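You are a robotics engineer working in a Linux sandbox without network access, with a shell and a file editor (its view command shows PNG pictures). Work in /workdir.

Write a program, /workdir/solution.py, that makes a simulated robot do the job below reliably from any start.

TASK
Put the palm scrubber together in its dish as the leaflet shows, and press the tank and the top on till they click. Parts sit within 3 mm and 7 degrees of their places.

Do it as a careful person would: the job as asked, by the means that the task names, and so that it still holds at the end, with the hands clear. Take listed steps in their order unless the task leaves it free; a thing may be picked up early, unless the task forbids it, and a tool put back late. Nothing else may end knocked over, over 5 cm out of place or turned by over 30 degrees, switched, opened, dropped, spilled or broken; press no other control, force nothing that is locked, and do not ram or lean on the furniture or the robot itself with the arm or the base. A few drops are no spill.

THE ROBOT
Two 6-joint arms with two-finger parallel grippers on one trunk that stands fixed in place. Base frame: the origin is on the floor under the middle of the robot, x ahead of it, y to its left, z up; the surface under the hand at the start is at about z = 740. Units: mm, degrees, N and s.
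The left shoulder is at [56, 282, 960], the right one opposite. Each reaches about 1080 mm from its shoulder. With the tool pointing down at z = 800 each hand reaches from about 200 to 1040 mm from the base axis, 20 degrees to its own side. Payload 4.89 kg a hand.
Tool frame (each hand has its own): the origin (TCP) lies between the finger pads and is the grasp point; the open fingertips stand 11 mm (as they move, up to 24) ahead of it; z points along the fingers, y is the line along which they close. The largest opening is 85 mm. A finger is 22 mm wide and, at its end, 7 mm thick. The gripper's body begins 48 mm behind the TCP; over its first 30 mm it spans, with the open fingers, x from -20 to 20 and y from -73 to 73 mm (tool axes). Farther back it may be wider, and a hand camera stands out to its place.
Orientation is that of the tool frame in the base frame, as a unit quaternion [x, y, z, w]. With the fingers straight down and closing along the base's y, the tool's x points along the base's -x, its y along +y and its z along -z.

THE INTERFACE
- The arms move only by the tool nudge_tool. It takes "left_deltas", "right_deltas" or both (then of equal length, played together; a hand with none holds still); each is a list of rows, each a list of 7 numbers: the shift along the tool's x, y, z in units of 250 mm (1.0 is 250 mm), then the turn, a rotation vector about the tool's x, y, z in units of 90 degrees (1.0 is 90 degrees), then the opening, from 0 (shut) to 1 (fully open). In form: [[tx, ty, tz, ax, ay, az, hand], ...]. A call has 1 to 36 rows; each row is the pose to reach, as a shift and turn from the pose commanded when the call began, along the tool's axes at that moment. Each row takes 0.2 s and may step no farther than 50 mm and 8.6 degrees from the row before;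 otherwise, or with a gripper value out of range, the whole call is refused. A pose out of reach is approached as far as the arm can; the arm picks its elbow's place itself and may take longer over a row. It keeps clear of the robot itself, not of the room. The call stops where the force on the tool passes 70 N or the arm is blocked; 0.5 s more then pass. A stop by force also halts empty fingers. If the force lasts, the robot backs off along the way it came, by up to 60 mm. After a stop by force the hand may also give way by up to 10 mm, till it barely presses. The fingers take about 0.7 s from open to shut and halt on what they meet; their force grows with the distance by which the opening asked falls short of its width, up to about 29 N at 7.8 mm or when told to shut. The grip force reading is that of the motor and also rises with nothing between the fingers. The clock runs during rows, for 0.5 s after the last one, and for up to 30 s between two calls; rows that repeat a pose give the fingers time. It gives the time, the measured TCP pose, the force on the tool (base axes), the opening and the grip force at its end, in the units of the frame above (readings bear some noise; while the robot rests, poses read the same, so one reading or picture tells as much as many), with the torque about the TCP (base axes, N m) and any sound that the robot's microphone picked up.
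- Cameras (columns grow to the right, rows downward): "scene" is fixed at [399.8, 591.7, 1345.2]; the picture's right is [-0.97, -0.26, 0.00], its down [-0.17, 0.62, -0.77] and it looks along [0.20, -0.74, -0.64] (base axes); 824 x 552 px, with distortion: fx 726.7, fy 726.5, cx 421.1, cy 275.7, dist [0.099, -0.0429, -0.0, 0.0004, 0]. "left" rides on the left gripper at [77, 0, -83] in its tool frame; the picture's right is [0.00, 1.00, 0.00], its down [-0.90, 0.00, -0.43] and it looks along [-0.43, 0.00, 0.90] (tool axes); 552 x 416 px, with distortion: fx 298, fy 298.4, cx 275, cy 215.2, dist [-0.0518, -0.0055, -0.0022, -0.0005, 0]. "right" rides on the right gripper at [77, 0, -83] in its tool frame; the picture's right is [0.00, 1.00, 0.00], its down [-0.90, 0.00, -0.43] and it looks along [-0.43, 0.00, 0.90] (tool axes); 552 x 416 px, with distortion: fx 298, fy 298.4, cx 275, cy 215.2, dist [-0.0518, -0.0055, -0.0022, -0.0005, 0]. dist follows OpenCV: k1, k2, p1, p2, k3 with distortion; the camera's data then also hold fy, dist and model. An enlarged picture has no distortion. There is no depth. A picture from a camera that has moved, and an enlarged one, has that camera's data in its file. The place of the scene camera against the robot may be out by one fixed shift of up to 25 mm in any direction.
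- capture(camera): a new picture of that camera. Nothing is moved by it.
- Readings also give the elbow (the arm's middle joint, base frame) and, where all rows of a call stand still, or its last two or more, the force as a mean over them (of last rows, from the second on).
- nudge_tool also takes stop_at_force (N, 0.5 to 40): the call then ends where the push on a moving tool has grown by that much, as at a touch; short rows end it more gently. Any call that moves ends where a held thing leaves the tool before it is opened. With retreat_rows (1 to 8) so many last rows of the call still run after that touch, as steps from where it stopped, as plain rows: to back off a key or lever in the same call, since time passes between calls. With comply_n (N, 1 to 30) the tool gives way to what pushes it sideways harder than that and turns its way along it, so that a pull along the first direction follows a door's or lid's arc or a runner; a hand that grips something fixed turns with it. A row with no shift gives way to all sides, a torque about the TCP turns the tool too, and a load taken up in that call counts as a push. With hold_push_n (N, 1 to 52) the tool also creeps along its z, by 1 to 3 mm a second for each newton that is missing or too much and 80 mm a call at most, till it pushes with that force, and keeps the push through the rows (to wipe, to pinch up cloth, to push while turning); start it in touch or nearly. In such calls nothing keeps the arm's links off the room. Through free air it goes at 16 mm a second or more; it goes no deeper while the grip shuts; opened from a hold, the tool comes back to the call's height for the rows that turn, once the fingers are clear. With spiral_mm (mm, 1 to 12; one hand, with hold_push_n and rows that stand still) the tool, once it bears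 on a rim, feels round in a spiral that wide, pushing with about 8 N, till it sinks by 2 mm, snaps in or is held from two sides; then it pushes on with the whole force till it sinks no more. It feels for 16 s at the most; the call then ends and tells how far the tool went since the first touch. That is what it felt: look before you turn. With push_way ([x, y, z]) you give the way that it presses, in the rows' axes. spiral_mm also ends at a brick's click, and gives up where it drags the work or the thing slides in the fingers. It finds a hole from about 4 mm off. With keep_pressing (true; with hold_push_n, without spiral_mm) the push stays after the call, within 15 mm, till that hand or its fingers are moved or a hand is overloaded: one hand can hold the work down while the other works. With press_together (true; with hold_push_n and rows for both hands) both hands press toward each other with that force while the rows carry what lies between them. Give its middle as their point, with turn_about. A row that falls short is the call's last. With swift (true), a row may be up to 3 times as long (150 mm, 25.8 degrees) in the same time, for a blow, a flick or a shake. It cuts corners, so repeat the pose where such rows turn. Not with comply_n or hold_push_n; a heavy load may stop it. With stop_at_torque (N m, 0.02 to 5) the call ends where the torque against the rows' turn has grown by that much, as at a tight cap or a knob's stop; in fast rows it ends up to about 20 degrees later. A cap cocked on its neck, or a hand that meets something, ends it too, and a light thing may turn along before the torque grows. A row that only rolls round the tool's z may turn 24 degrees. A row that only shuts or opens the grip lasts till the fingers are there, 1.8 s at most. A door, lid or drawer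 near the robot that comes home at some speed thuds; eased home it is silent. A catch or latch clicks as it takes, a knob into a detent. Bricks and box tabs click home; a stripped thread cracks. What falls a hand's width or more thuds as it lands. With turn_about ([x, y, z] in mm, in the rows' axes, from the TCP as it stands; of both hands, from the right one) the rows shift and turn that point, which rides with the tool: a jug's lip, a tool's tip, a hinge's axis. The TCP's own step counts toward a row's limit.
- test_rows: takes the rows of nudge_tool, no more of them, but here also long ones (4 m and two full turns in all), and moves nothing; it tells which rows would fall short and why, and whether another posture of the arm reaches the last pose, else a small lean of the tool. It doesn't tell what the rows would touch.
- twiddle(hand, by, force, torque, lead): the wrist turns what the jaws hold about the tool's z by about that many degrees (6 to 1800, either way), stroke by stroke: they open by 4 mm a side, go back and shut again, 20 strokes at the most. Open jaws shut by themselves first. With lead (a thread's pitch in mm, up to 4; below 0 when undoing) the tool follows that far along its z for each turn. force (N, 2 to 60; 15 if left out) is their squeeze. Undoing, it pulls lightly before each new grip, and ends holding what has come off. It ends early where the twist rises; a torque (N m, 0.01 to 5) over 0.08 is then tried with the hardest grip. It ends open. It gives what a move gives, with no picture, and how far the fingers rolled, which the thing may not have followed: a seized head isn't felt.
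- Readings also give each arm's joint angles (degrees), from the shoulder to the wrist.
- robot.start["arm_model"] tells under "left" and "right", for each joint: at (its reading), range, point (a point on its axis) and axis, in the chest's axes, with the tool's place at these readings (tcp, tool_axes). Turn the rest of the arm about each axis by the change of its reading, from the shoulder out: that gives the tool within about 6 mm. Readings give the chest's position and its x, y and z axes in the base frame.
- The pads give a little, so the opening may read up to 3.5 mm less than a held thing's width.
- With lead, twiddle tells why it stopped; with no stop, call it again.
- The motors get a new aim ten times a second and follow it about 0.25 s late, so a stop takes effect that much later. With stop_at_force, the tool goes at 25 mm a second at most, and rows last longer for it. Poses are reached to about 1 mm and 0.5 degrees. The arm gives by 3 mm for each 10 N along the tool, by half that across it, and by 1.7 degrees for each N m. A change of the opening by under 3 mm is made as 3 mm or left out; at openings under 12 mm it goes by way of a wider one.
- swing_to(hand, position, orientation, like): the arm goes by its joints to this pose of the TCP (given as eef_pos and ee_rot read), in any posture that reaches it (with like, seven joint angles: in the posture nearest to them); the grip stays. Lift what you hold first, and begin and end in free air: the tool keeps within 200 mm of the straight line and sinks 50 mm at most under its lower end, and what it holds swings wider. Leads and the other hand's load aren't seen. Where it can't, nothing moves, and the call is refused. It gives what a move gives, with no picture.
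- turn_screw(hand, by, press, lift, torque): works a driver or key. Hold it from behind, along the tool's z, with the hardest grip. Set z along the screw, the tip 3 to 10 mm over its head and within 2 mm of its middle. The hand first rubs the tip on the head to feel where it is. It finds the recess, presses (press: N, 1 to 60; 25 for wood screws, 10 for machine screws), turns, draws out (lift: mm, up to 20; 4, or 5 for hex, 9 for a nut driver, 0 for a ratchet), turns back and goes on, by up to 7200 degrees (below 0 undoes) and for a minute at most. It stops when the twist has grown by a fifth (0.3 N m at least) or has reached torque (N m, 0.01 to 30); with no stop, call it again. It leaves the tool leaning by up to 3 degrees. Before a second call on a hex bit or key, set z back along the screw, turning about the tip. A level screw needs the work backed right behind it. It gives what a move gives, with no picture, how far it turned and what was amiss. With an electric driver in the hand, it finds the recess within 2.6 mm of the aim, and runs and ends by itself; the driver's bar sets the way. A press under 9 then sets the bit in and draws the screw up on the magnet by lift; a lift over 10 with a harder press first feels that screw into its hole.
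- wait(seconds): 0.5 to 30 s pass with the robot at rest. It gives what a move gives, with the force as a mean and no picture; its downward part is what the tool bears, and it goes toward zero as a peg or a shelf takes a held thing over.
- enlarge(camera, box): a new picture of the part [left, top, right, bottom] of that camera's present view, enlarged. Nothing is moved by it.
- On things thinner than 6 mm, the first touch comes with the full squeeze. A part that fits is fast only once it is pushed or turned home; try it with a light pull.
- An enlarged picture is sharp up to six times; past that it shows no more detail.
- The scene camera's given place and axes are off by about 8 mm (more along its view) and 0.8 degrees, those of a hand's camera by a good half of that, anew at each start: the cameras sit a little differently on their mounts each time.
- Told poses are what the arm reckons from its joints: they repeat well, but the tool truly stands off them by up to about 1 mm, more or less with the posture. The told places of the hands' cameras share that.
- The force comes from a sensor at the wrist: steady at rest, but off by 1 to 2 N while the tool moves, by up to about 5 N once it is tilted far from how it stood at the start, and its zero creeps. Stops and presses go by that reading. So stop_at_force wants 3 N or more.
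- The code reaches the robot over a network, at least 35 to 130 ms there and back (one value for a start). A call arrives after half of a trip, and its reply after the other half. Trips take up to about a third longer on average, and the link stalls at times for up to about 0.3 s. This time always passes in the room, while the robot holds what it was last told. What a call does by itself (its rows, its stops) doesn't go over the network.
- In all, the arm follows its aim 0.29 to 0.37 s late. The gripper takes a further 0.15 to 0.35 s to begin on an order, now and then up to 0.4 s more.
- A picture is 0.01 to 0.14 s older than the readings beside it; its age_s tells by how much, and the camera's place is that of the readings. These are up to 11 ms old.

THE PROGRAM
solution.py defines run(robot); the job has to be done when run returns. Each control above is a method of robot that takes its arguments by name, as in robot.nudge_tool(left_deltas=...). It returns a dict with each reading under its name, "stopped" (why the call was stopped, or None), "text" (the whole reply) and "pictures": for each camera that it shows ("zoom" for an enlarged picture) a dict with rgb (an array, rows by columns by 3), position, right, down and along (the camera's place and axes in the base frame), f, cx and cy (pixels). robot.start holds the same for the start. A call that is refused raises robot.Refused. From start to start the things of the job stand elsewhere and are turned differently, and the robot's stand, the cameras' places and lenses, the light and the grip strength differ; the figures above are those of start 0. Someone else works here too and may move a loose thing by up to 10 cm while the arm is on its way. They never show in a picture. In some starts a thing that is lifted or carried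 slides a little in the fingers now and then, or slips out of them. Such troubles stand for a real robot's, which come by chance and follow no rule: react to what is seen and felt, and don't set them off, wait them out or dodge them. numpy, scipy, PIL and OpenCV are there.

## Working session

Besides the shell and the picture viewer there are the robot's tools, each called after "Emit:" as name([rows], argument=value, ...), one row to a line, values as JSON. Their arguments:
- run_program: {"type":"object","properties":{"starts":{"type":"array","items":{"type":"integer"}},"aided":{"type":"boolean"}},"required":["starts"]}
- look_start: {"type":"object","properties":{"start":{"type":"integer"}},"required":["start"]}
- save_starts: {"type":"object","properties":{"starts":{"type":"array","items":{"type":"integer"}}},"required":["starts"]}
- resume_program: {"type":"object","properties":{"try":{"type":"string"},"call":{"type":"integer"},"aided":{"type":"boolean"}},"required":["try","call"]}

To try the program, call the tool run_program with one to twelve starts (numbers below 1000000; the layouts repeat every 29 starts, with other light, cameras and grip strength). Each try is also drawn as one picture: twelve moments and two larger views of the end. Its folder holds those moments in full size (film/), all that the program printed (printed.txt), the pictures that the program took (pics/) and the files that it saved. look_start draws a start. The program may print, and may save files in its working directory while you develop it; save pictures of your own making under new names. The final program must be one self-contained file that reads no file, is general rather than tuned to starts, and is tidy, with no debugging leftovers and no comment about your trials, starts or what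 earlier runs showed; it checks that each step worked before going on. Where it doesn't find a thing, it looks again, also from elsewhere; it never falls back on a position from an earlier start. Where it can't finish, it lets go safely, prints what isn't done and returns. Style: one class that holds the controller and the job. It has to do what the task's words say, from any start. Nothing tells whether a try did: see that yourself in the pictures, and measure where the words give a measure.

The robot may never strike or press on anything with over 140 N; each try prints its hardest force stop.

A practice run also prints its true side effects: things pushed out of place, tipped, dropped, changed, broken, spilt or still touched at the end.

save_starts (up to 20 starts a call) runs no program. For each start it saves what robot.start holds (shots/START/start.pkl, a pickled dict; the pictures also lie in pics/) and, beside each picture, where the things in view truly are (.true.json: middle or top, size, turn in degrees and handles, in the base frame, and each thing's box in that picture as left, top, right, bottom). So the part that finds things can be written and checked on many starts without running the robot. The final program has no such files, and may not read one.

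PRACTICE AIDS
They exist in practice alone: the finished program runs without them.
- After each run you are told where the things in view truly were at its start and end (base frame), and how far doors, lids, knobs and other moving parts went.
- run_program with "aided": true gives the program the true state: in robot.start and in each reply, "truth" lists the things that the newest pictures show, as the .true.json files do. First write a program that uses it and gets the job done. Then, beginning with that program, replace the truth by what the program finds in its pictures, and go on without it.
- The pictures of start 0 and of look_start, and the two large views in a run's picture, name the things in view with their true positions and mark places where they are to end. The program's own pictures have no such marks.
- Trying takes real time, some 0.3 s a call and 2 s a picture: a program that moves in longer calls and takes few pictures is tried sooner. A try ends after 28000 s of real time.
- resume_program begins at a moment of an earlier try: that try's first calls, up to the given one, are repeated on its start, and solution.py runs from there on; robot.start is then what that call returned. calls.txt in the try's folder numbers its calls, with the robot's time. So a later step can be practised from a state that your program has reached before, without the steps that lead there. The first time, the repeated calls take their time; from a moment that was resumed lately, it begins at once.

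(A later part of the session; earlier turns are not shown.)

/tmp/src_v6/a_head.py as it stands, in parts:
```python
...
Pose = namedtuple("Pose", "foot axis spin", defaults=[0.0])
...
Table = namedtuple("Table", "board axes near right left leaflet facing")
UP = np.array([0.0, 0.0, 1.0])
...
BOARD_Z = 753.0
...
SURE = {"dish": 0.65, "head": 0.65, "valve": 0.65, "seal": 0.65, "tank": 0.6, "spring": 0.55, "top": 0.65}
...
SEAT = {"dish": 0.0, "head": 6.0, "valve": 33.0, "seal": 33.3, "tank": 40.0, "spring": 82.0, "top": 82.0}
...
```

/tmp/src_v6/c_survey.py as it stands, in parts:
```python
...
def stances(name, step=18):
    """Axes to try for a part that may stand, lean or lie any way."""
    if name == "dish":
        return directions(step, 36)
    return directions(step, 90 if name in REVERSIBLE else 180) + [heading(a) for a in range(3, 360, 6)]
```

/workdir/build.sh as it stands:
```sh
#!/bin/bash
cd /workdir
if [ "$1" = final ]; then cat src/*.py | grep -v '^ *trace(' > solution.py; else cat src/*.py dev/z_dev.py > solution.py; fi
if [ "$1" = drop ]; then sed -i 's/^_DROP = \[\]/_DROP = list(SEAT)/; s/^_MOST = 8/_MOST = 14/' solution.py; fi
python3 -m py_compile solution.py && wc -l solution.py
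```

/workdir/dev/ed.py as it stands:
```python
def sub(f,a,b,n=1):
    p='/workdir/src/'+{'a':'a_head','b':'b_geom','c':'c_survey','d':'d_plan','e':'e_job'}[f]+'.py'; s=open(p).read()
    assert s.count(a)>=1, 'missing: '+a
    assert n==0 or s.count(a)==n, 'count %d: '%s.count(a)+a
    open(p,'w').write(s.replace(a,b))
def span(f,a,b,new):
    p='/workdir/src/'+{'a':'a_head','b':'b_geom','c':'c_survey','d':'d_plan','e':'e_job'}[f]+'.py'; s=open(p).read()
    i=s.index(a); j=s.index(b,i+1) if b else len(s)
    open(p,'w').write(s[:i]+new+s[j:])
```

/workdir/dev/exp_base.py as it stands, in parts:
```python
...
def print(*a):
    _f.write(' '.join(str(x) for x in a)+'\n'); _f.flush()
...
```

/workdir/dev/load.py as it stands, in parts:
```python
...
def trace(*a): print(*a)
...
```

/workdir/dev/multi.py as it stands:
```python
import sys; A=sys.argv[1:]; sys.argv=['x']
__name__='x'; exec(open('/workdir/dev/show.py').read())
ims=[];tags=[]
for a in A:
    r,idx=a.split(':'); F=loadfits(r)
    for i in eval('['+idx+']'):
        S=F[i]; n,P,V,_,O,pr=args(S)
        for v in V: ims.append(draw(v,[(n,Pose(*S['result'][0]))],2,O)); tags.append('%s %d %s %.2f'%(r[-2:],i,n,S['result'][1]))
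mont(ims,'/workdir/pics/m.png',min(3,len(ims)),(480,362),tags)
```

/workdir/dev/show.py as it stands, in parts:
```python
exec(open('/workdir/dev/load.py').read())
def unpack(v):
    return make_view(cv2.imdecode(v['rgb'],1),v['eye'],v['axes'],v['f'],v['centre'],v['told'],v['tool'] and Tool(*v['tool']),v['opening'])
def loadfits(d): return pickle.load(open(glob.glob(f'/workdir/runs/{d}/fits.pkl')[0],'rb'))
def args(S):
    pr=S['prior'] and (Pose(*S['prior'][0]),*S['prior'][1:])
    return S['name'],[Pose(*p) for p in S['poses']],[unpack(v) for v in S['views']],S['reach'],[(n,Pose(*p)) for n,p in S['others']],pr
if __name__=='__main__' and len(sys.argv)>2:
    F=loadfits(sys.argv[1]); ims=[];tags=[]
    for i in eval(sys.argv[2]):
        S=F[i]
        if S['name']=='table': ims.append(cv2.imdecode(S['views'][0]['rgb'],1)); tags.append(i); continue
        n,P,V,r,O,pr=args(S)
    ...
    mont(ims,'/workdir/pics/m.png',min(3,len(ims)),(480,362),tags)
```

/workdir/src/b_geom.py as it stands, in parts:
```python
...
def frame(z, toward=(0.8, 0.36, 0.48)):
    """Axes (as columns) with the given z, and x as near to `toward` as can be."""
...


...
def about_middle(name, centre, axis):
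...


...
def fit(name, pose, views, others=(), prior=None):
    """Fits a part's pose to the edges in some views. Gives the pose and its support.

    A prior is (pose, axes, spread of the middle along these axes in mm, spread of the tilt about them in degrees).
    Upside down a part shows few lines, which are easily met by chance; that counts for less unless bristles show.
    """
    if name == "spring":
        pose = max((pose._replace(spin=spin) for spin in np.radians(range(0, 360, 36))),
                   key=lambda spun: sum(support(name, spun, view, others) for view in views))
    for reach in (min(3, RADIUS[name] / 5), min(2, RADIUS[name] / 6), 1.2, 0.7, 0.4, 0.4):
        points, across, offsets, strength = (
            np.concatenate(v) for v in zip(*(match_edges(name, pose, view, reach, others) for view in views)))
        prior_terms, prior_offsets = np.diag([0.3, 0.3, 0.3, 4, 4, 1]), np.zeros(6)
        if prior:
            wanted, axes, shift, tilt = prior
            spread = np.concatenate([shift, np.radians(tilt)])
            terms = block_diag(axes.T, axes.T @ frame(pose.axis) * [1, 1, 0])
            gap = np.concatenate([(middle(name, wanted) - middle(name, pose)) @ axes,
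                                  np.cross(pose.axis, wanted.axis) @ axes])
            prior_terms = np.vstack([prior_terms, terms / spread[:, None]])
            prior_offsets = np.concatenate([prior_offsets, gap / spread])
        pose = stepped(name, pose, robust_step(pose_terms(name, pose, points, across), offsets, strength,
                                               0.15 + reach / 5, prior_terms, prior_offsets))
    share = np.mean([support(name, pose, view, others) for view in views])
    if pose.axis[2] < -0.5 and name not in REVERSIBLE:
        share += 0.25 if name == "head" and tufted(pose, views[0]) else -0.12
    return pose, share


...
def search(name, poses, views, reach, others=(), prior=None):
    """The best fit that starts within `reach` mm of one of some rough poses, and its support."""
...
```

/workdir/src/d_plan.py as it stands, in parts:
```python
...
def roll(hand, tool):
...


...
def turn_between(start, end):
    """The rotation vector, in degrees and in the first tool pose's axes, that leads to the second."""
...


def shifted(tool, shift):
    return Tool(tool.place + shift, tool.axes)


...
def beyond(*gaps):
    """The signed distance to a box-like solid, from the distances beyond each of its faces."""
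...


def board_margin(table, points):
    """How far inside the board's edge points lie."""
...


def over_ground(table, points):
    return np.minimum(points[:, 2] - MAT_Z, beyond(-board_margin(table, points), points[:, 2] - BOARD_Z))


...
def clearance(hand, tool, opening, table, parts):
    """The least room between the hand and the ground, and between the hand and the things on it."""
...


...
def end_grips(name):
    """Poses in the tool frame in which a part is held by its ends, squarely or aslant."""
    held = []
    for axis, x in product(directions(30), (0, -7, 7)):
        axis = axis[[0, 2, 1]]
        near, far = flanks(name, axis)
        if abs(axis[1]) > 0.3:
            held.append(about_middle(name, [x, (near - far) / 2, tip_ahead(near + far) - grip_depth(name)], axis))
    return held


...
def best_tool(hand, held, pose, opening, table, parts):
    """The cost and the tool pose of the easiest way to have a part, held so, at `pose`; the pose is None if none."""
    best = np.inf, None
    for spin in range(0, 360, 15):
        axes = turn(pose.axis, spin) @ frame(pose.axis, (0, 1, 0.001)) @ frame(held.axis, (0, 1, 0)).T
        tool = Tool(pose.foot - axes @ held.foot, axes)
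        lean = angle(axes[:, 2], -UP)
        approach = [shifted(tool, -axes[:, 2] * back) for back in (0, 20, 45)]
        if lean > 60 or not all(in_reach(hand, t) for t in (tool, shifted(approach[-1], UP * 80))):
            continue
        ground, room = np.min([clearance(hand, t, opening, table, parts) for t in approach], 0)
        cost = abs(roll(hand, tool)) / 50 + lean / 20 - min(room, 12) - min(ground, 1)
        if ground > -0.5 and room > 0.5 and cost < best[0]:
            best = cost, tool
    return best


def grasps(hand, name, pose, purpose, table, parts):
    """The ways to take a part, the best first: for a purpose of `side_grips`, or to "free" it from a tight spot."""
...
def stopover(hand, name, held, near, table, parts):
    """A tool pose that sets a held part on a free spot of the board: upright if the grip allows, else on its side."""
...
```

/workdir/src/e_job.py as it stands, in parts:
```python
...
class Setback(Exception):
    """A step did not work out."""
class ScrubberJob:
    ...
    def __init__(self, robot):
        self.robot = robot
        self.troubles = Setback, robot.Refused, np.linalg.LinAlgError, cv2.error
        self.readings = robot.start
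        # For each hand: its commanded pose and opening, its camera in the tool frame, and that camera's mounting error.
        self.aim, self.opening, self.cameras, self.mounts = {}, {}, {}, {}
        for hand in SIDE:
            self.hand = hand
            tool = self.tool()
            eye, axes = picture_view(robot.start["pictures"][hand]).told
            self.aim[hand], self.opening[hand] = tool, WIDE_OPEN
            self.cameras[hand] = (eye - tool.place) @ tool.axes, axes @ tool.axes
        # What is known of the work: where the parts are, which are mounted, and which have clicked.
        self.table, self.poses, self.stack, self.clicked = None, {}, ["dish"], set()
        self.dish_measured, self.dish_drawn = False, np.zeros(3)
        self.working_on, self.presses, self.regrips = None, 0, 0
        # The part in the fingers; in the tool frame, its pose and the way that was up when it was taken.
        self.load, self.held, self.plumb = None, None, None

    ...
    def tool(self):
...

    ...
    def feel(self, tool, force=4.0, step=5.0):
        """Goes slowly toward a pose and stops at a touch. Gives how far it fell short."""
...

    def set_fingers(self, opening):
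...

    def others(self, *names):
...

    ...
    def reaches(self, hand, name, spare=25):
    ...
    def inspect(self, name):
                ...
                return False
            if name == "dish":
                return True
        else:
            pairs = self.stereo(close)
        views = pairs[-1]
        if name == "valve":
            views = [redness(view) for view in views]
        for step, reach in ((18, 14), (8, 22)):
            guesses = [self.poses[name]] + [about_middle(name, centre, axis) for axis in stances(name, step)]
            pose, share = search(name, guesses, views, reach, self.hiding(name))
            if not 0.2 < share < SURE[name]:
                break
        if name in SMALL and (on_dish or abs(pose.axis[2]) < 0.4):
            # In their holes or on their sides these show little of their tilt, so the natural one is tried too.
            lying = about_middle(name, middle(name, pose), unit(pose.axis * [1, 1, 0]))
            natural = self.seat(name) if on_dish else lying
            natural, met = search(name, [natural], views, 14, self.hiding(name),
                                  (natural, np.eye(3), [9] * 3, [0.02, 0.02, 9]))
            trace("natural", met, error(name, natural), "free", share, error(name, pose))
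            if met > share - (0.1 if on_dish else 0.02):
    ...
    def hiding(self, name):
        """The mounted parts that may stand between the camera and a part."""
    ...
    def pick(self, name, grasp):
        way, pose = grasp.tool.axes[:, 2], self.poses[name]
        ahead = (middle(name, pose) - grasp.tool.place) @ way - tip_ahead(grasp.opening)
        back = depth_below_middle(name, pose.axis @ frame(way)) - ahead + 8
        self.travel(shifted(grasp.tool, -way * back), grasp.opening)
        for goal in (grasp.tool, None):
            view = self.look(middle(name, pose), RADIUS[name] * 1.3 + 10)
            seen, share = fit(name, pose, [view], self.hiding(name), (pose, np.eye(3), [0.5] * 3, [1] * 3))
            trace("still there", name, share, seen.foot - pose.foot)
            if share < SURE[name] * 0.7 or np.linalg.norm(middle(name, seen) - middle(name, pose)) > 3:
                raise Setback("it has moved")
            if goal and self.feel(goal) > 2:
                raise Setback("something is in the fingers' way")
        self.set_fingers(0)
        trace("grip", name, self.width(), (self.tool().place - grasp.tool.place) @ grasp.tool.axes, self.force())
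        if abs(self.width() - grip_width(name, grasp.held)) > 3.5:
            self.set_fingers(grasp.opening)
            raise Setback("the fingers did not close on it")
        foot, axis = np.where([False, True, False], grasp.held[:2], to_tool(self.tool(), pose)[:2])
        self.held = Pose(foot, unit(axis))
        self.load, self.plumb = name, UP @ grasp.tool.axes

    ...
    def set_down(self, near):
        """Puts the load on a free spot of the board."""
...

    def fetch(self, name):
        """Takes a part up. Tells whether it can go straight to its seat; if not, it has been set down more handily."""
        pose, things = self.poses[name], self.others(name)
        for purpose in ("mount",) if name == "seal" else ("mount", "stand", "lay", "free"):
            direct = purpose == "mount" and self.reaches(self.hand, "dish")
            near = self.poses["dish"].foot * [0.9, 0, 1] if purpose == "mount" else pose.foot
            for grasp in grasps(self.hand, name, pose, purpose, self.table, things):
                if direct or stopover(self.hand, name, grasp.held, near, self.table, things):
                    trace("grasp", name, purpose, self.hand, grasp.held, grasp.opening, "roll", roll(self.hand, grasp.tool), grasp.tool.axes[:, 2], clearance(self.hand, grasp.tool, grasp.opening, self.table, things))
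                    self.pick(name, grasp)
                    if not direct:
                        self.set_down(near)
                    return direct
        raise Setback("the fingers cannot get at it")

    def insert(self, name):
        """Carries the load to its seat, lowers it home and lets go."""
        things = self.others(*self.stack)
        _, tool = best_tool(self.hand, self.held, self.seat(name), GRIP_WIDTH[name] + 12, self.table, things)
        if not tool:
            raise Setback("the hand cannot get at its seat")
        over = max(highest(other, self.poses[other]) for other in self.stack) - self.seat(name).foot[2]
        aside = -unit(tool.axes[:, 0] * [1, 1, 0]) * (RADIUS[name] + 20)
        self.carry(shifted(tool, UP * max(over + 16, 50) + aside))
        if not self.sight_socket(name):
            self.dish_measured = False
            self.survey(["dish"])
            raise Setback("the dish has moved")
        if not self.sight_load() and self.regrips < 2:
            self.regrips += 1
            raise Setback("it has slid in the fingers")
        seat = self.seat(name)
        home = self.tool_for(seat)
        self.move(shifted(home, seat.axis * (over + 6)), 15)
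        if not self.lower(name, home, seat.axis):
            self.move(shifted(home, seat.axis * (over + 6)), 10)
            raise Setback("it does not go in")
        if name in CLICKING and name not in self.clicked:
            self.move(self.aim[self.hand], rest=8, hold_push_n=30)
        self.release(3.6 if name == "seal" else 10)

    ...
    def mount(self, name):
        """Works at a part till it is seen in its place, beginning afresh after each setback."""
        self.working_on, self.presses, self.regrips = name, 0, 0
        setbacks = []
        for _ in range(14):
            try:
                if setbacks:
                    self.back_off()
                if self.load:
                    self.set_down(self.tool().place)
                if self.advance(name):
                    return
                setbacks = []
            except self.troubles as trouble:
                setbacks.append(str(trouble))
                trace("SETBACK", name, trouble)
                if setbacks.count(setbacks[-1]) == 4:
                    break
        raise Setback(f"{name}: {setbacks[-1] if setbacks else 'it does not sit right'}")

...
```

```bash
cd /workdir && cat > /tmp/e.py <<'E'
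exec(open('dev/ed.py').read())
sub('d','frame(held.axis, (0, 1, 0)).T','frame(held.axis, (0, 1, 0.001)).T')
E
python3 /tmp/e.py; time python3 dev/t30.py; cat > dev/t31.py <<'E'
import sys; sys.argv=['x','no']
exec(open('/workdir/dev/t30.py').read())
F=loadfits('052_start1040'); t=Table(*F[70]['result']); S=F[126]; p=Pose(*F[125]['result'][0]); print(F[125]['name'],p)
things=[(n,about_middle(n,tt['centre'],UP)) for n in SEAT for k,tt in S['T'].items() if k.endswith(n) and n!='head']
for pu in ('lay','free'):
    a=time.time(); G=grasps('right','head',p,pu,t,things); print(pu,len(G),time.time()-a, len(grasps('right','head',p,pu,t,[])))
    for g in G[:4]: print(g.held.axis,g.opening,g.tool.axes[:,2],stopover('right','head',g.held,p.foot,t,things) is not None)
E
python3 dev/t31.py
```

```text
23
Counter({'mount': 138, 'stand': 110, 'lay': 108, None: 20, 'free0': 15, 'free30': 9})
(207, 'head', 87, 'free0', 'free0', 44, -27, 211)
(325, 'head', 87, 'free0', 'free0', 64, 1, 129)
(57, 'head', 127, 'free30', 'free30', 19, -57, 171)
(69, 'head', 127, 'free30', 'free30', 19, -41, 117)
(277, 'head', 127, 'free30', 'free30', 193, 5, 17)
(283, 'head', 127, 'free30', 'free30', 116, -38, 174)
(147, 'head', 180, None, 'lay', 77, -21, 100)
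(340, 'head', 180, None, None, 30, -69, 20)
(3, 'spring', 0, None, 'mount', 50, -11, 183)
(5, 'spring', 90, 'free0', 'free0', 196, 57, 161)
(22, 'spring', 90, None, 'free60', 252, -13, 158)
(50, 'spring', 90, None, None, 163, -13, 16)
(73, 'spring', 90, None, None, 271, -27, 7)
(82, 'spring', 90, None, None, 273, -7, 18)
(104, 'spring', 90, None, None, 278, -20, 3)
(153, 'spring', 90, 'free0', 'free0', 291, -13, 78)
(170, 'spring', 90, None, None, 11, -46, 16)
(181, 'spring', 90, 'free0', 'free0', 173, 73, 174)
(224, 'spring', 90, None, 'lay', 12, -66, 182)
(262, 'spring', 90, None, None, 57, -54, 4)
(268, 'spring', 90, 'free0', 'free0', 19, -70, 126)
(342, 'spring', 90, None, None, 273, -11, 14)
(379, 'spring', 90, 'free0', 'free0', 278, -13, 205)
(381, 'spring', 90, 'free0', 'free0', 19, -51, 178)
(40, 'tank', 90, 'free0', 'free0', 106, 4, 24)
(138, 'tank', 90, 'free0', 'free0', 150, 0, 20)
(308, 'tank', 90, 'free0', 'free0', 22, -61, 214)
(7, 'top', 90, 'free30', 'free30', 19, -120, 71)
(33, 'top', 90, 'free0', 'free0', 88, 40, 204)
(243, 'top', 90, 'free30', 'free30', 67, -19, 21)
(208, 'top', 180, None, None, 25, -75, 17)
(112, 'valve', 0, None, 'stand', 66, -6, 8)
(126, 'valve', 0, None, None, 326, -73, 1)
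(21, 'valve', 90, None, None, 90, -20, 6)
(105, 'valve', 90, 'free0', 'free0', 307, -46, 140)
(176, 'valve', 90, None, None, 77, -20, 5)
(196, 'valve', 90, None, None, 12, -96, 26)
(202, 'valve', 90, None, None, 61, -9, 132)
(247, 'valve', 90, 'free30', 'free30', 172, 92, 117)
(254, 'valve', 90, 'free0', 'free0', 69, -16, 79)
(275, 'valve', 90, 'free0', 'free0', 366, -93, 18)
(288, 'valve', 90, None, None, 10, -96, 52)
(301, 'valve', 90, 'free30', 'free30', 217, 3, 32)
(305, 'valve', 90, 'free30', 'free30', 189, 47, 211)
head Pose(foot=array([727.9 , -42.07, 779.94]), axis=array([-0.41, -0.7 , -0.58]), spin=np.float64(1.6030458224623512e-05))
lay 0 0.23335695266723633 7
free 59 2.100407600402832 62
[ 0. -1.  0.] 47.00000000000001 [ 0.3   0.5  -0.81] True
[ 0. -1.  0.] 47.00000000000001 [ 0.3   0.5  -0.81] True
[ 0. -1.  0.] 47.00000000000001 [ 0.3   0.5  -0.81] True
[ 0.25 -0.87  0.43] 69.49101615137755 [-0.07  0.23 -0.97] True
real	2m36.512s
user	5m7.630s
sys	0m0.124s
```

```bash
cd /workdir && cat > /tmp/e.py <<'E'
exec(open('dev/ed.py').read())
sub('e','''        for step, reach in ((18, 14), (8, 22)):
            guesses = [self.poses[name]] + [about_middle(name, centre, axis) for axis in stances(name, step)]
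            pose, share = search(name, guesses, views, reach, self.hiding(name))
            if not 0.2 < share < SURE[name]:
''','''        pose = self.poses[name]
        for step, reach in ((18, 14), (8, 22)):
            guesses = [pose] + [about_middle(name, centre, axis) for axis in stances(name, step)]
            pose, share = search(name, guesses, views, reach, self.hiding(name))
            if not 0.2 < share < SURE[name] + 0.08:
''')
E
python3 /tmp/e.py; ./build.sh; grep -n "INJECT" -A4 runs/052_start1040/out.txt | cut -c1-100; sed -n 58,70p runs/052_start1040/calls.txt
```

```text
1590 solution.py
53:   92 c59 s65 INJECTED DROP head 0 4 [595.2, -93.4, 820.5]
54-   92 c61 s65 SETBACK head it slipped out of the fingers
55-  101 c66 s69 inspect head 0.28 ERR [  7.2 104.3 -32. ] tilt 111.5/127 at [720.0, -55.0, 767.0]
56-  111 c73 s70 table ([594.37 -94.78 753.  ] 394.37 -300.78 137.22 [748.37 -94.78 741.  ])
57-  111 c73 s71 find dish [593.86 -95.05 764.25] 0.67 0.94 0
58 91.8 s enlarge
59 92.0 s enlarge
60 93.9 s nudge_tool
61 95.7 s nudge_tool
62 97.2 s nudge_tool
63 99.0 s nudge_tool
64 99.1 s enlarge
65 100.7 s nudge_tool
66 100.7 s enlarge
67 110.6 s nudge_tool
68 110.7 s enlarge
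69 110.8 s enlarge
70 110.9 s enlarge
```

Emit:
resume_program(try="052_start1040", call=70, aided=true)

```text
start 1040: the program ran to its end; ended at 464 s after 205 calls; force stops 0; side effects: none; picture: runs/053_start1040/film.png
truly, at the start (base frame, mm): scrubber dish middle [595.0, -94.0, 764.0], turned -89.0 degrees; bristle head middle [707.0, 59.0, 768.0], turned 88.0 degrees; soap valve middle [697.0, -52.0, 752.0], turned 57.0 degrees; tank seal middle [592.0, 62.0, 756.0], turned 46.0 degrees; pump spring middle [498.0, 74.0, 763.0], turned -6.0 degrees; soap tank middle [591.0, -191.0, 779.0], turned 29.0 degrees; pump top middle [484.0, -129.0, 763.0], turned 102.0 degrees; tray divider middle [575.0, -317.0, 766.0], turned 0.0 degrees; striped glass cloth middle [498.0, 255.0, 750.0], its own corners [[601.0, 356.0, 745.0], [440.0, 382.0, 741.0], [404.0, 141.0, 741.0], [592.0, 141.0, 743.0]], 55% lying open; cloth tray middle [605.0, -480.0, 760.0], turned -90.0 degrees; checked tea towel middle [707.0, 251.0, 754.0], its own corners [[754.0, 287.0, 748.0], [651.0, 364.0, 726.0], [605.0, 135.0, 748.0], [817.0, 157.0, 741.0]], 37% lying open; scrubber leaflet middle [841.0, -121.0, 874.0], turned -90.0 degrees; small grey board middle [595.0, -94.0, 747.0], turned -89.0 degrees; shortbread box middle [605.0, -710.0, 756.0], turned 3.0 degrees
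truly, at the end (base frame, mm): scrubber dish middle [595.0, -94.0, 764.0], turned -89.0 degrees; bristle head middle [596.0, -94.0, 779.0], turned -163.0 degrees; soap valve middle [697.0, -19.0, 747.0], turned -160.0 degrees; tank seal middle [592.0, 62.0, 756.0], turned 46.0 degrees; pump spring middle [498.0, 74.0, 763.0], turned -6.0 degrees; soap tank middle [591.0, -191.0, 779.0], turned 29.0 degrees; pump top middle [484.0, -129.0, 763.0], turned 102.0 degrees; cloth tray middle [605.0, -480.0, 760.0], turned -90.0 degrees; lemon curd jar middle [485.0, -710.0, 766.0], turned -90.0 degrees; tray divider middle [575.0, -317.0, 766.0], turned 0.0 degrees; striped glass cloth middle [498.0, 255.0, 750.0], its own corners [[601.0, 356.0, 745.0], [440.0, 382.0, 741.0], [404.0, 141.0, 741.0], [592.0, 141.0, 743.0]], 55% lying open; shortbread box middle [605.0, -710.0, 756.0], turned 3.0 degrees; plum jam jar middle [475.0, -805.0, 766.0], turned -90.0 degrees; fudge box middle [590.0, -800.0, 755.0], turned -4.0 degrees; checked tea towel middle [707.0, 251.0, 754.0], its own corners [[754.0, 287.0, 748.0], [651.0, 364.0, 726.0], [605.0, 135.0, 748.0], [817.0, 157.0, 741.0]], 37% lying open
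Not done (valve: something is in the fingers' way). Still to be mounted: valve, seal, tank, spring, top
```

```bash
cd /workdir && grep -E 'SETB|state|grasp|inspect [hv]|grip|still|set down|load|>' runs/053_start1040/out.txt | sed -E 's/ +/ /g' | cut -c1-220; python3 dev/multi.py 053_start1040:-1,-2,-3
```

```text
 205 c54 s80 inspect head 0.64 ERR [ 2.7 -0.3 -3.9] tilt 148.0/127 at [720.0, -55.0, 767.0]
 237 c65 s105 inspect head 0.73 ERR [ 2.9 -2.4 -9.1] tilt 144.6/127 at [720.0, -55.0, 767.0]
 237 c65 s105 state head 132.27 -20.26 144.58 set()
 237 c65 s105 grasp head free right ([-12.35 7.2 -9.04] [ 0.27 -0.5 0.82] 0.00) 72.57 roll 19.72 [ 0.14 -0.07 -0.99] (3.21 10.35)
 252 c68 s106 still there head 0.62 [ 0.09 0.54 -0.04]
 255 c70 s107 still there head 0.44 [0.43 0.1 0.46]
 255 c70 s107 SETBACK head it has moved
 262 c76 s110 inspect head 0.83 ERR [ 0.4 -1. -0.7] tilt 125.7/127 at [720.0, -55.0, 767.0]
 262 c76 s110 state head 130.29 -11.86 125.66 set()
 262 c76 s110 grasp head free right ([ 2. 15. -0.54] [ 0.25 -0.87 0.43] 0.00) 69.49 roll 22.14 [-0.07 0.23 -0.97] (6.49 12.29)
 269 c79 s111 still there head 1.10 [0.02 0.03 0.07]
 272 c81 s112 still there head 0.73 [ 0.2 -0.11 0.17]
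 274 c82 s112 grip head 40.00 [ 0.02 0.44 -0.03] [-0.1 -0.2 0.8]
 276 c83 s112 SETBACK head the fingers did not close on it
 282 c89 s115 inspect head 0.87 ERR [ 0.7 -0.5 -0.9] tilt 86.9/87 at [724.0, -47.0, 768.0]
 282 c89 s115 state head 137.09 -11.08 86.90 set()
 282 c89 s115 grasp head free right ([-7. 20. 10.79] [ 0. -1. 0.] 0.00) 54.00 roll 29.65 [-0.06 -0.04 -1. ] (13.57 16.13)
 289 c92 s116 still there head 0.88 [ 0.07 -0.18 0.5 ]
 291 c94 s117 still there head 0.86 [0.08 0.16 0.35]
 294 c95 s117 grip head 39.60 [ 0.58 -0.09 -0.16] [0. 0. 0.8]
 303 c100 s120 load head choice 0 (0.81 [-0.29 1.32 -0.08] 0.87) (0.86 [-0.81 1.16 0.78] 0.73) (0.85 [-0.77 1.07 0.73] 0.52) ERR [ 0.9 -0.2 -0.7] tilt 90.6/90 at [637.0, -4.0, 799.0]
 307 c102 s120 set down head [ 0.43 -0.26 -0.64] [-0.2 -0.1 0.8]
 316 c109 s123 inspect head 0.84 ERR [ 0.4 -0.8 -0.3] tilt 86.7/87 at [638.0, -3.0, 780.0]
 316 c109 s123 state head 100.35 1.50 86.67 set()
 316 c109 s123 grasp head stand right ([-16.85 0. 28.24] [ 0.77 0. -0.64] 0.00) 67.50 roll 26.58 [ 0.6 -0. -0.8] (17.84 16.37)
 322 c112 s124 still there head 0.94 [0.22 0.12 0.1 ]
 324 c114 s125 still there head 0.92 [ 0.52 0.11 -0.1 ]
 326 c115 s125 grip head 53.20 [ 0.01 -0.5 -0.52] [ 0.2 -0.9 1.6]
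 333 c119 s128 load head choice 1 (0.66 [ 0.72 -0.63 -0.46] 0.82) (0.90 [ 0.15 -0.71 0.69] 0.57) (0.90 [ 0.15 -0.71 0.68] 0.65) ERR [ 0.5 -0.7 -1.4] tilt 0.6/1 at [637.0, -3.0, 792.0]
 337 c121 s128 set down head [ 0.5 -0.03 -0.82] [ 2. -0.4 2.9]
 347 c128 s131 inspect head 0.97 ERR [ 0.6 -0.7 0. ] tilt 0.0/0 at [637.0, -3.0, 773.0]
 347 c128 s131 state head 100.10 -5.17 0.00 set()
 347 c128 s131 grasp head mount right ([ 0. 0. 39.53] [ 0. 0. -1.] 0.00) 67.50 roll -4.99 [ 0. 0. -1.] (22.55 22.14)
 352 c131 s132 still there head 0.96 [-0.06 0.06 -0.21]
 354 c133 s133 still there head 0.90 [-0.07 -0.07 0.07]
 356 c134 s133 grip head 54.00 [ 0.14 -0.56 -0.37] [-0.3 -0.2 3.5]
 362 c140 s139 load head choice 0 (0.87 [ 0.19 -0.87 0.02] 0.42) (0.88 [-0.05 -0.83 0.35] 0.12) (0.88 [-0.04 -0.83 0.34] 0.16) ERR [-0.1 -0.6 -0.1] tilt 0.5/0 at [642.0, -83.0, 828.0]
 374 c149 s148 inspect head 0.93 ERR [ 0.8 -0.8 -1.3] tilt 0.7/0 at [596.0, -94.0, 779.0]
 374 c149 s148 state head 0.76 -0.49 0.68 set()
 378 c153 s151 inspect valve 0.78 ERR [ 0.6 -1.1 2.1] tilt 60.3/90 at [702.0, -16.0, 747.0]
 378 c153 s151 state valve 131.75 -46.60 60.25 set()
 378 c153 s151 grasp valve stand right ([-8.04 0. 34.34] [ 0.77 0. -0.64] 0.00) 26.00 roll 83.07 [-0.15 -0.28 -0.95] (1.35 16.41)
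 386 c156 s152 still there valve 0.64 [-0.12 -0.83 0.8 ]
 388 c158 s153 still there valve 0.61 [-0.11 -0.81 0.95]
 389 c159 s153 grip valve 0.00 [ 0.05 0.14 -1.11] [1.1 0.7 3.2]
 391 c160 s153 SETBACK valve the fingers did not close on it
 398 c166 s157 inspect valve 0.93 ERR [ 1.1 -0.8 -0.1] tilt 90.0/90 at [697.0, -19.0, 747.0]
 398 c166 s157 state valve 126.53 -48.81 90.00 set()
 398 c166 s157 grasp valve free right ([ 7. -10.5 19.61] [0. 1. 0.] 0.00) 28.00 roll 1.65 [ 0. 0. -1.] (-0.08 19.57)
 406 c169 s158 still there valve 0.87 [0.14 0.01 0.08]
 408 c170 s158 SETBACK valve something is in the fingers' way
 414 c176 s162 inspect valve 0.94 ERR [ 0.8 -0.8 -0.1] tilt 90.0/90 at [697.0, -19.0, 747.0]
 414 c176 s162 state valve 126.32 -48.81 90.00 set()
 414 c176 s162 grasp valve free right ([ 7. -10.5 19.61] [0. 1. 0.] 0.00) 28.00 roll 1.74 [ 0. 0. -1.] (-0.28 19.79)
 423 c179 s163 still there valve 0.85 [0.27 0.18 0.17]
 425 c180 s163 SETBACK valve something is in the fingers' way
 432 c186 s167 inspect valve 0.93 ERR [ 1. -0.8 -0.1] tilt 90.0/90 at [697.0, -19.0, 747.0]
 432 c186 s167 state valve 126.45 -48.81 90.00 set()
 432 c186 s167 grasp valve free right ([ 7. -10.5 19.61] [0. 1. 0.] 0.00) 28.00 roll 1.67 [ 0. 0. -1.] (-0.14 19.64)
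 440 c189 s168 still there valve 0.87 [ 0.09 -0.06 0.03]
 442 c190 s168 SETBACK valve something is in the fingers' way
 448 c196 s172 inspect valve 0.93 ERR [ 0.9 -0.9 -0.1] tilt 90.0/90 at [697.0, -19.0, 747.0]
 448 c196 s172 state valve 126.31 -48.81 90.00 set()
 448 c196 s172 grasp valve free right ([ 7. -10.5 19.61] [0. 1. 0.] 0.00) 28.00 roll 1.86 [ 0. 0. -1.] (-0.18 19.76)
 457 c199 s173 still there valve 0.85 [0.01 0.28 0.04]
 459 c200 s173 SETBACK valve something is in the fingers' way
```

View /workdir/pics/m.png

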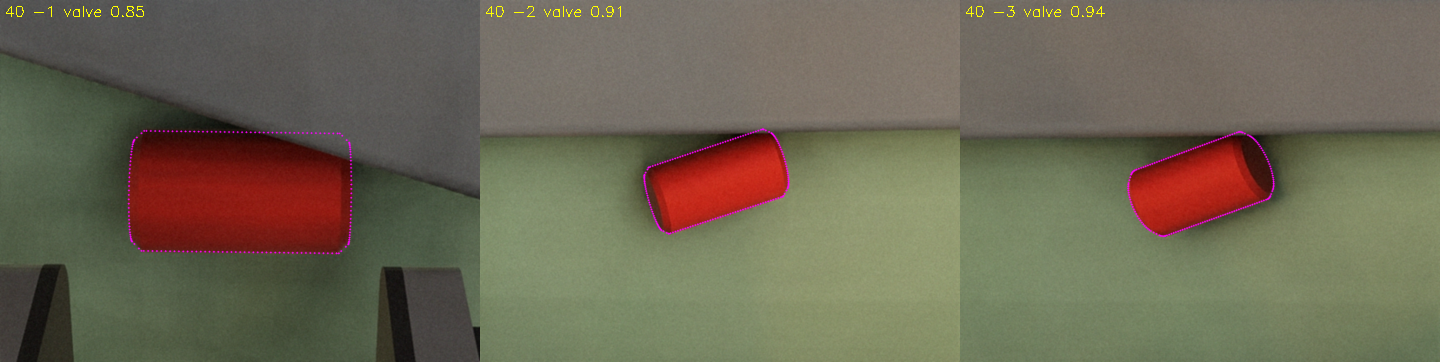

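```bash
cd /workdir && cat > /tmp/e.py <<'E'
exec(open('dev/ed.py').read())
sub('d','beyond(-board_margin(table, points), points[:, 2] - BOARD_Z)','beyond(-board_margin(table, points) - 1.5, points[:, 2] - BOARD_Z)')
sub('d','(0, -7, 7)','(0, -9, 9)')
sub('b','share += 0.25 if','share += 0.2 if')
span('e','    def fetch(self, name):','    def insert','''    def options(self, name):
        """Yields the ways to take a part, the best first, each with where to set it down if it cannot be mounted so."""
        pose, things = self.poses[name], self.others(name)
        for purpose in ("mount",) if name == "seal" else ("mount", "stand", "lay", "free"):
            near = self.poses["dish"].foot * [0.9, 0, 1] if purpose == "mount" else pose.foot
            for grasp in grasps(self.hand, name, pose, purpose, self.table, things):
                trace("grasp", name, purpose, self.hand, grasp.held, grasp.opening, "roll", roll(self.hand, grasp.tool), grasp.tool.axes[:, 2], clearance(self.hand, grasp.tool, grasp.opening, self.table, things))
                if purpose == "mount" and self.reaches(self.hand, "dish"):
                    yield grasp, None
                elif stopover(self.hand, name, grasp.held, near, self.table, things):
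                    yield grasp, near

    def fetch(self, name):
        """Takes a part up. Tells whether it can go straight to its seat; if not, it has been set down more handily."""
        for grasp, near in self.options(name):
            if not any(alike(grasp.tool, tool) for tool in self.misses):
                self.pick(name, grasp)
                if near is not None:
                    self.set_down(near)
                return near is None
        self.misses = []
        raise Setback("the fingers cannot get at it")

''')
sub('e','''            if goal and self.feel(goal) > 2:
                raise Setback("something is in the fingers' way")
''','''            if goal and self.feel(goal) > 2:
                self.misses.append(grasp.tool)
                raise Setback("something is in the fingers' way")
''')
sub('e','''            self.set_fingers(grasp.opening)
            raise Setback("the fingers did not close on it")''','''            self.misses.append(grasp.tool)
            self.set_fingers(grasp.opening)
            raise Setback("the fingers did not close on it")''')
sub('e','''        self.working_on, self.presses, self.regrips = None, 0, 0
''','''        # The part being mounted, how often it was pressed and taken anew, and the tool poses that missed it.
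        self.working_on, self.presses, self.regrips, self.misses = None, 0, 0, []
''')
sub('e','self.working_on, self.presses, self.regrips = name, 0, 0','self.working_on, self.presses, self.regrips, self.misses = name, 0, 0, []')
sub('d','def shifted(tool, shift):','''def alike(tool, other):
    return np.linalg.norm(tool.place - other.place) < 3 and np.linalg.norm(turn_between(tool, other)) < 8


def shifted(tool, shift):''')
E
python3 /tmp/e.py; ./build.sh; sed -n 230,240p runs/053_start1040/calls.txt; wc -l runs/053_start1040/calls.txt;  python3 dev/t30.py | head -2
```

```text
1605 solution.py
230 387.8 s nudge_tool
231 387.9 s enlarge
232 389.3 s nudge_tool
233 390.9 s nudge_tool
234 392.4 s nudge_tool
235 393.8 s nudge_tool
236 396.4 s nudge_tool
237 396.5 s enlarge
238 398.2 s nudge_tool
239 398.3 s enlarge
240 403.9 s nudge_tool
275 runs/053_start1040/calls.txt
23
Counter({'mount': 138, 'stand': 109, 'lay': 107, None: 21, 'free0': 17, 'free30': 7, 'free60': 1})
```

```bash
cd /workdir && sed -i 's/for _ in range(14):/for _ in range(20):/' src/e_job.py && ./build.sh
```

```text
1605 solution.py
```

Emit:
resume_program(try="053_start1040", call=239, aided=true)

```text
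start 1040: the program ran to its end; ended at 769 s after 245 calls; force stops 0; side effects: none; picture: runs/054_start1040/film.png
truly, at the start (base frame, mm): scrubber dish middle [595.0, -94.0, 764.0], turned -89.0 degrees; bristle head middle [707.0, 59.0, 768.0], turned 88.0 degrees; soap valve middle [697.0, -52.0, 752.0], turned 57.0 degrees; tank seal middle [592.0, 62.0, 756.0], turned 46.0 degrees; pump spring middle [498.0, 74.0, 763.0], turned -6.0 degrees; soap tank middle [591.0, -191.0, 779.0], turned 29.0 degrees; pump top middle [484.0, -129.0, 763.0], turned 102.0 degrees; tray divider middle [575.0, -317.0, 766.0], turned 0.0 degrees; striped glass cloth middle [498.0, 255.0, 750.0], its own corners [[601.0, 356.0, 745.0], [440.0, 382.0, 741.0], [404.0, 141.0, 741.0], [592.0, 141.0, 743.0]], 55% lying open; cloth tray middle [605.0, -480.0, 760.0], turned -90.0 degrees; checked tea towel middle [707.0, 251.0, 754.0], its own corners [[754.0, 287.0, 748.0], [651.0, 364.0, 726.0], [605.0, 135.0, 748.0], [817.0, 157.0, 741.0]], 37% lying open; scrubber leaflet middle [841.0, -121.0, 874.0], turned -90.0 degrees; small grey board middle [595.0, -94.0, 747.0], turned -89.0 degrees; shortbread box middle [605.0, -710.0, 756.0], turned 3.0 degrees
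truly, at the end (base frame, mm): scrubber dish middle [596.0, -94.0, 764.0], turned -89.0 degrees; bristle head middle [597.0, -93.0, 779.0], turned -163.0 degrees; tank seal middle [596.0, -93.0, 789.0], turned 28.0 degrees; soap tank middle [597.0, -93.0, 819.0], turned 28.0 degrees; pump top middle [597.0, -93.0, 850.0], turned 103.0 degrees; cloth tray middle [605.0, -480.0, 760.0], turned -90.0 degrees; lemon curd jar middle [485.0, -710.0, 766.0], turned -90.0 degrees; tray divider middle [575.0, -317.0, 766.0], turned 0.0 degrees; striped glass cloth middle [498.0, 255.0, 750.0], its own corners [[601.0, 356.0, 745.0], [440.0, 382.0, 741.0], [404.0, 141.0, 741.0], [592.0, 141.0, 743.0]], 55% lying open; shortbread box middle [605.0, -710.0, 756.0], turned 3.0 degrees; plum jam jar middle [475.0, -805.0, 766.0], turned -90.0 degrees; fudge box middle [590.0, -800.0, 755.0], turned -4.0 degrees; checked tea towel middle [707.0, 251.0, 754.0], its own corners [[754.0, 287.0, 748.0], [651.0, 364.0, 726.0], [605.0, 135.0, 748.0], [817.0, 157.0, 741.0]], 37% lying open
The scrubber is put together.
```

```bash
cd /workdir && ./ev 054_start1040; ./build.sh drop; cp -r src /tmp/src_v7
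```

```text
 519 s125 state head 0.61 -0.38 1.02
 524 s129 state valve 126.60 -50.14 90.00
 524 s129 grasp valve free right 28.00 roll 2.01 [ 0. 0. -1.] (0.38 18.84)
 554 s138 state valve 106.11 -38.14 90.00
 554 s138 grasp valve stand right 26.00 roll 25.34 [ 0.64 0. -0.77] (1.35 15.12)
 586 s146 state valve 106.27 -33.49 0.00
 586 s146 grasp valve mount right 26.00 roll -5.57 [ 0. 0. -1.] (11.51 40.15)
 612 s164 state valve 0.40 0.36 0.00
 617 s167 state seal 156.19 -33.71 0.00
 617 s167 grasp seal mount right 18.50 roll -0.18 [-0.37 -0.21 -0.91] (1.08 45.80)
 642 s184 state seal 0.56 -0.25 0.66
 647 s187 state tank 97.52 -40.15 0.00
 647 s187 grasp tank mount right 63.50 roll -5.07 [ 0. 0. -1.] (23.21 16.46)
 677 s204 state tank 1.06 -0.39 0.12 {'tank'}
 683 s207 state spring 193.56 -82.85 0.00 {'tank'}
 683 s207 grasp spring mount right 34.00 roll 6.72 [ 0. 0. -1.] (9.01 30.20)
 715 s225 state spring 1.88 0.19 0.00 {'tank'}
 726 s228 state top 116.94 -87.47 19.75 {'tank'}
 726 s228 grasp top mount right 59.50 roll 6.79 [ 0.34 0.01 -0.94] (7.14 61.50)
 762 s245 state top 1.28 -0.92 0.48 {'tank', 'top'}
1605 solution.py
```

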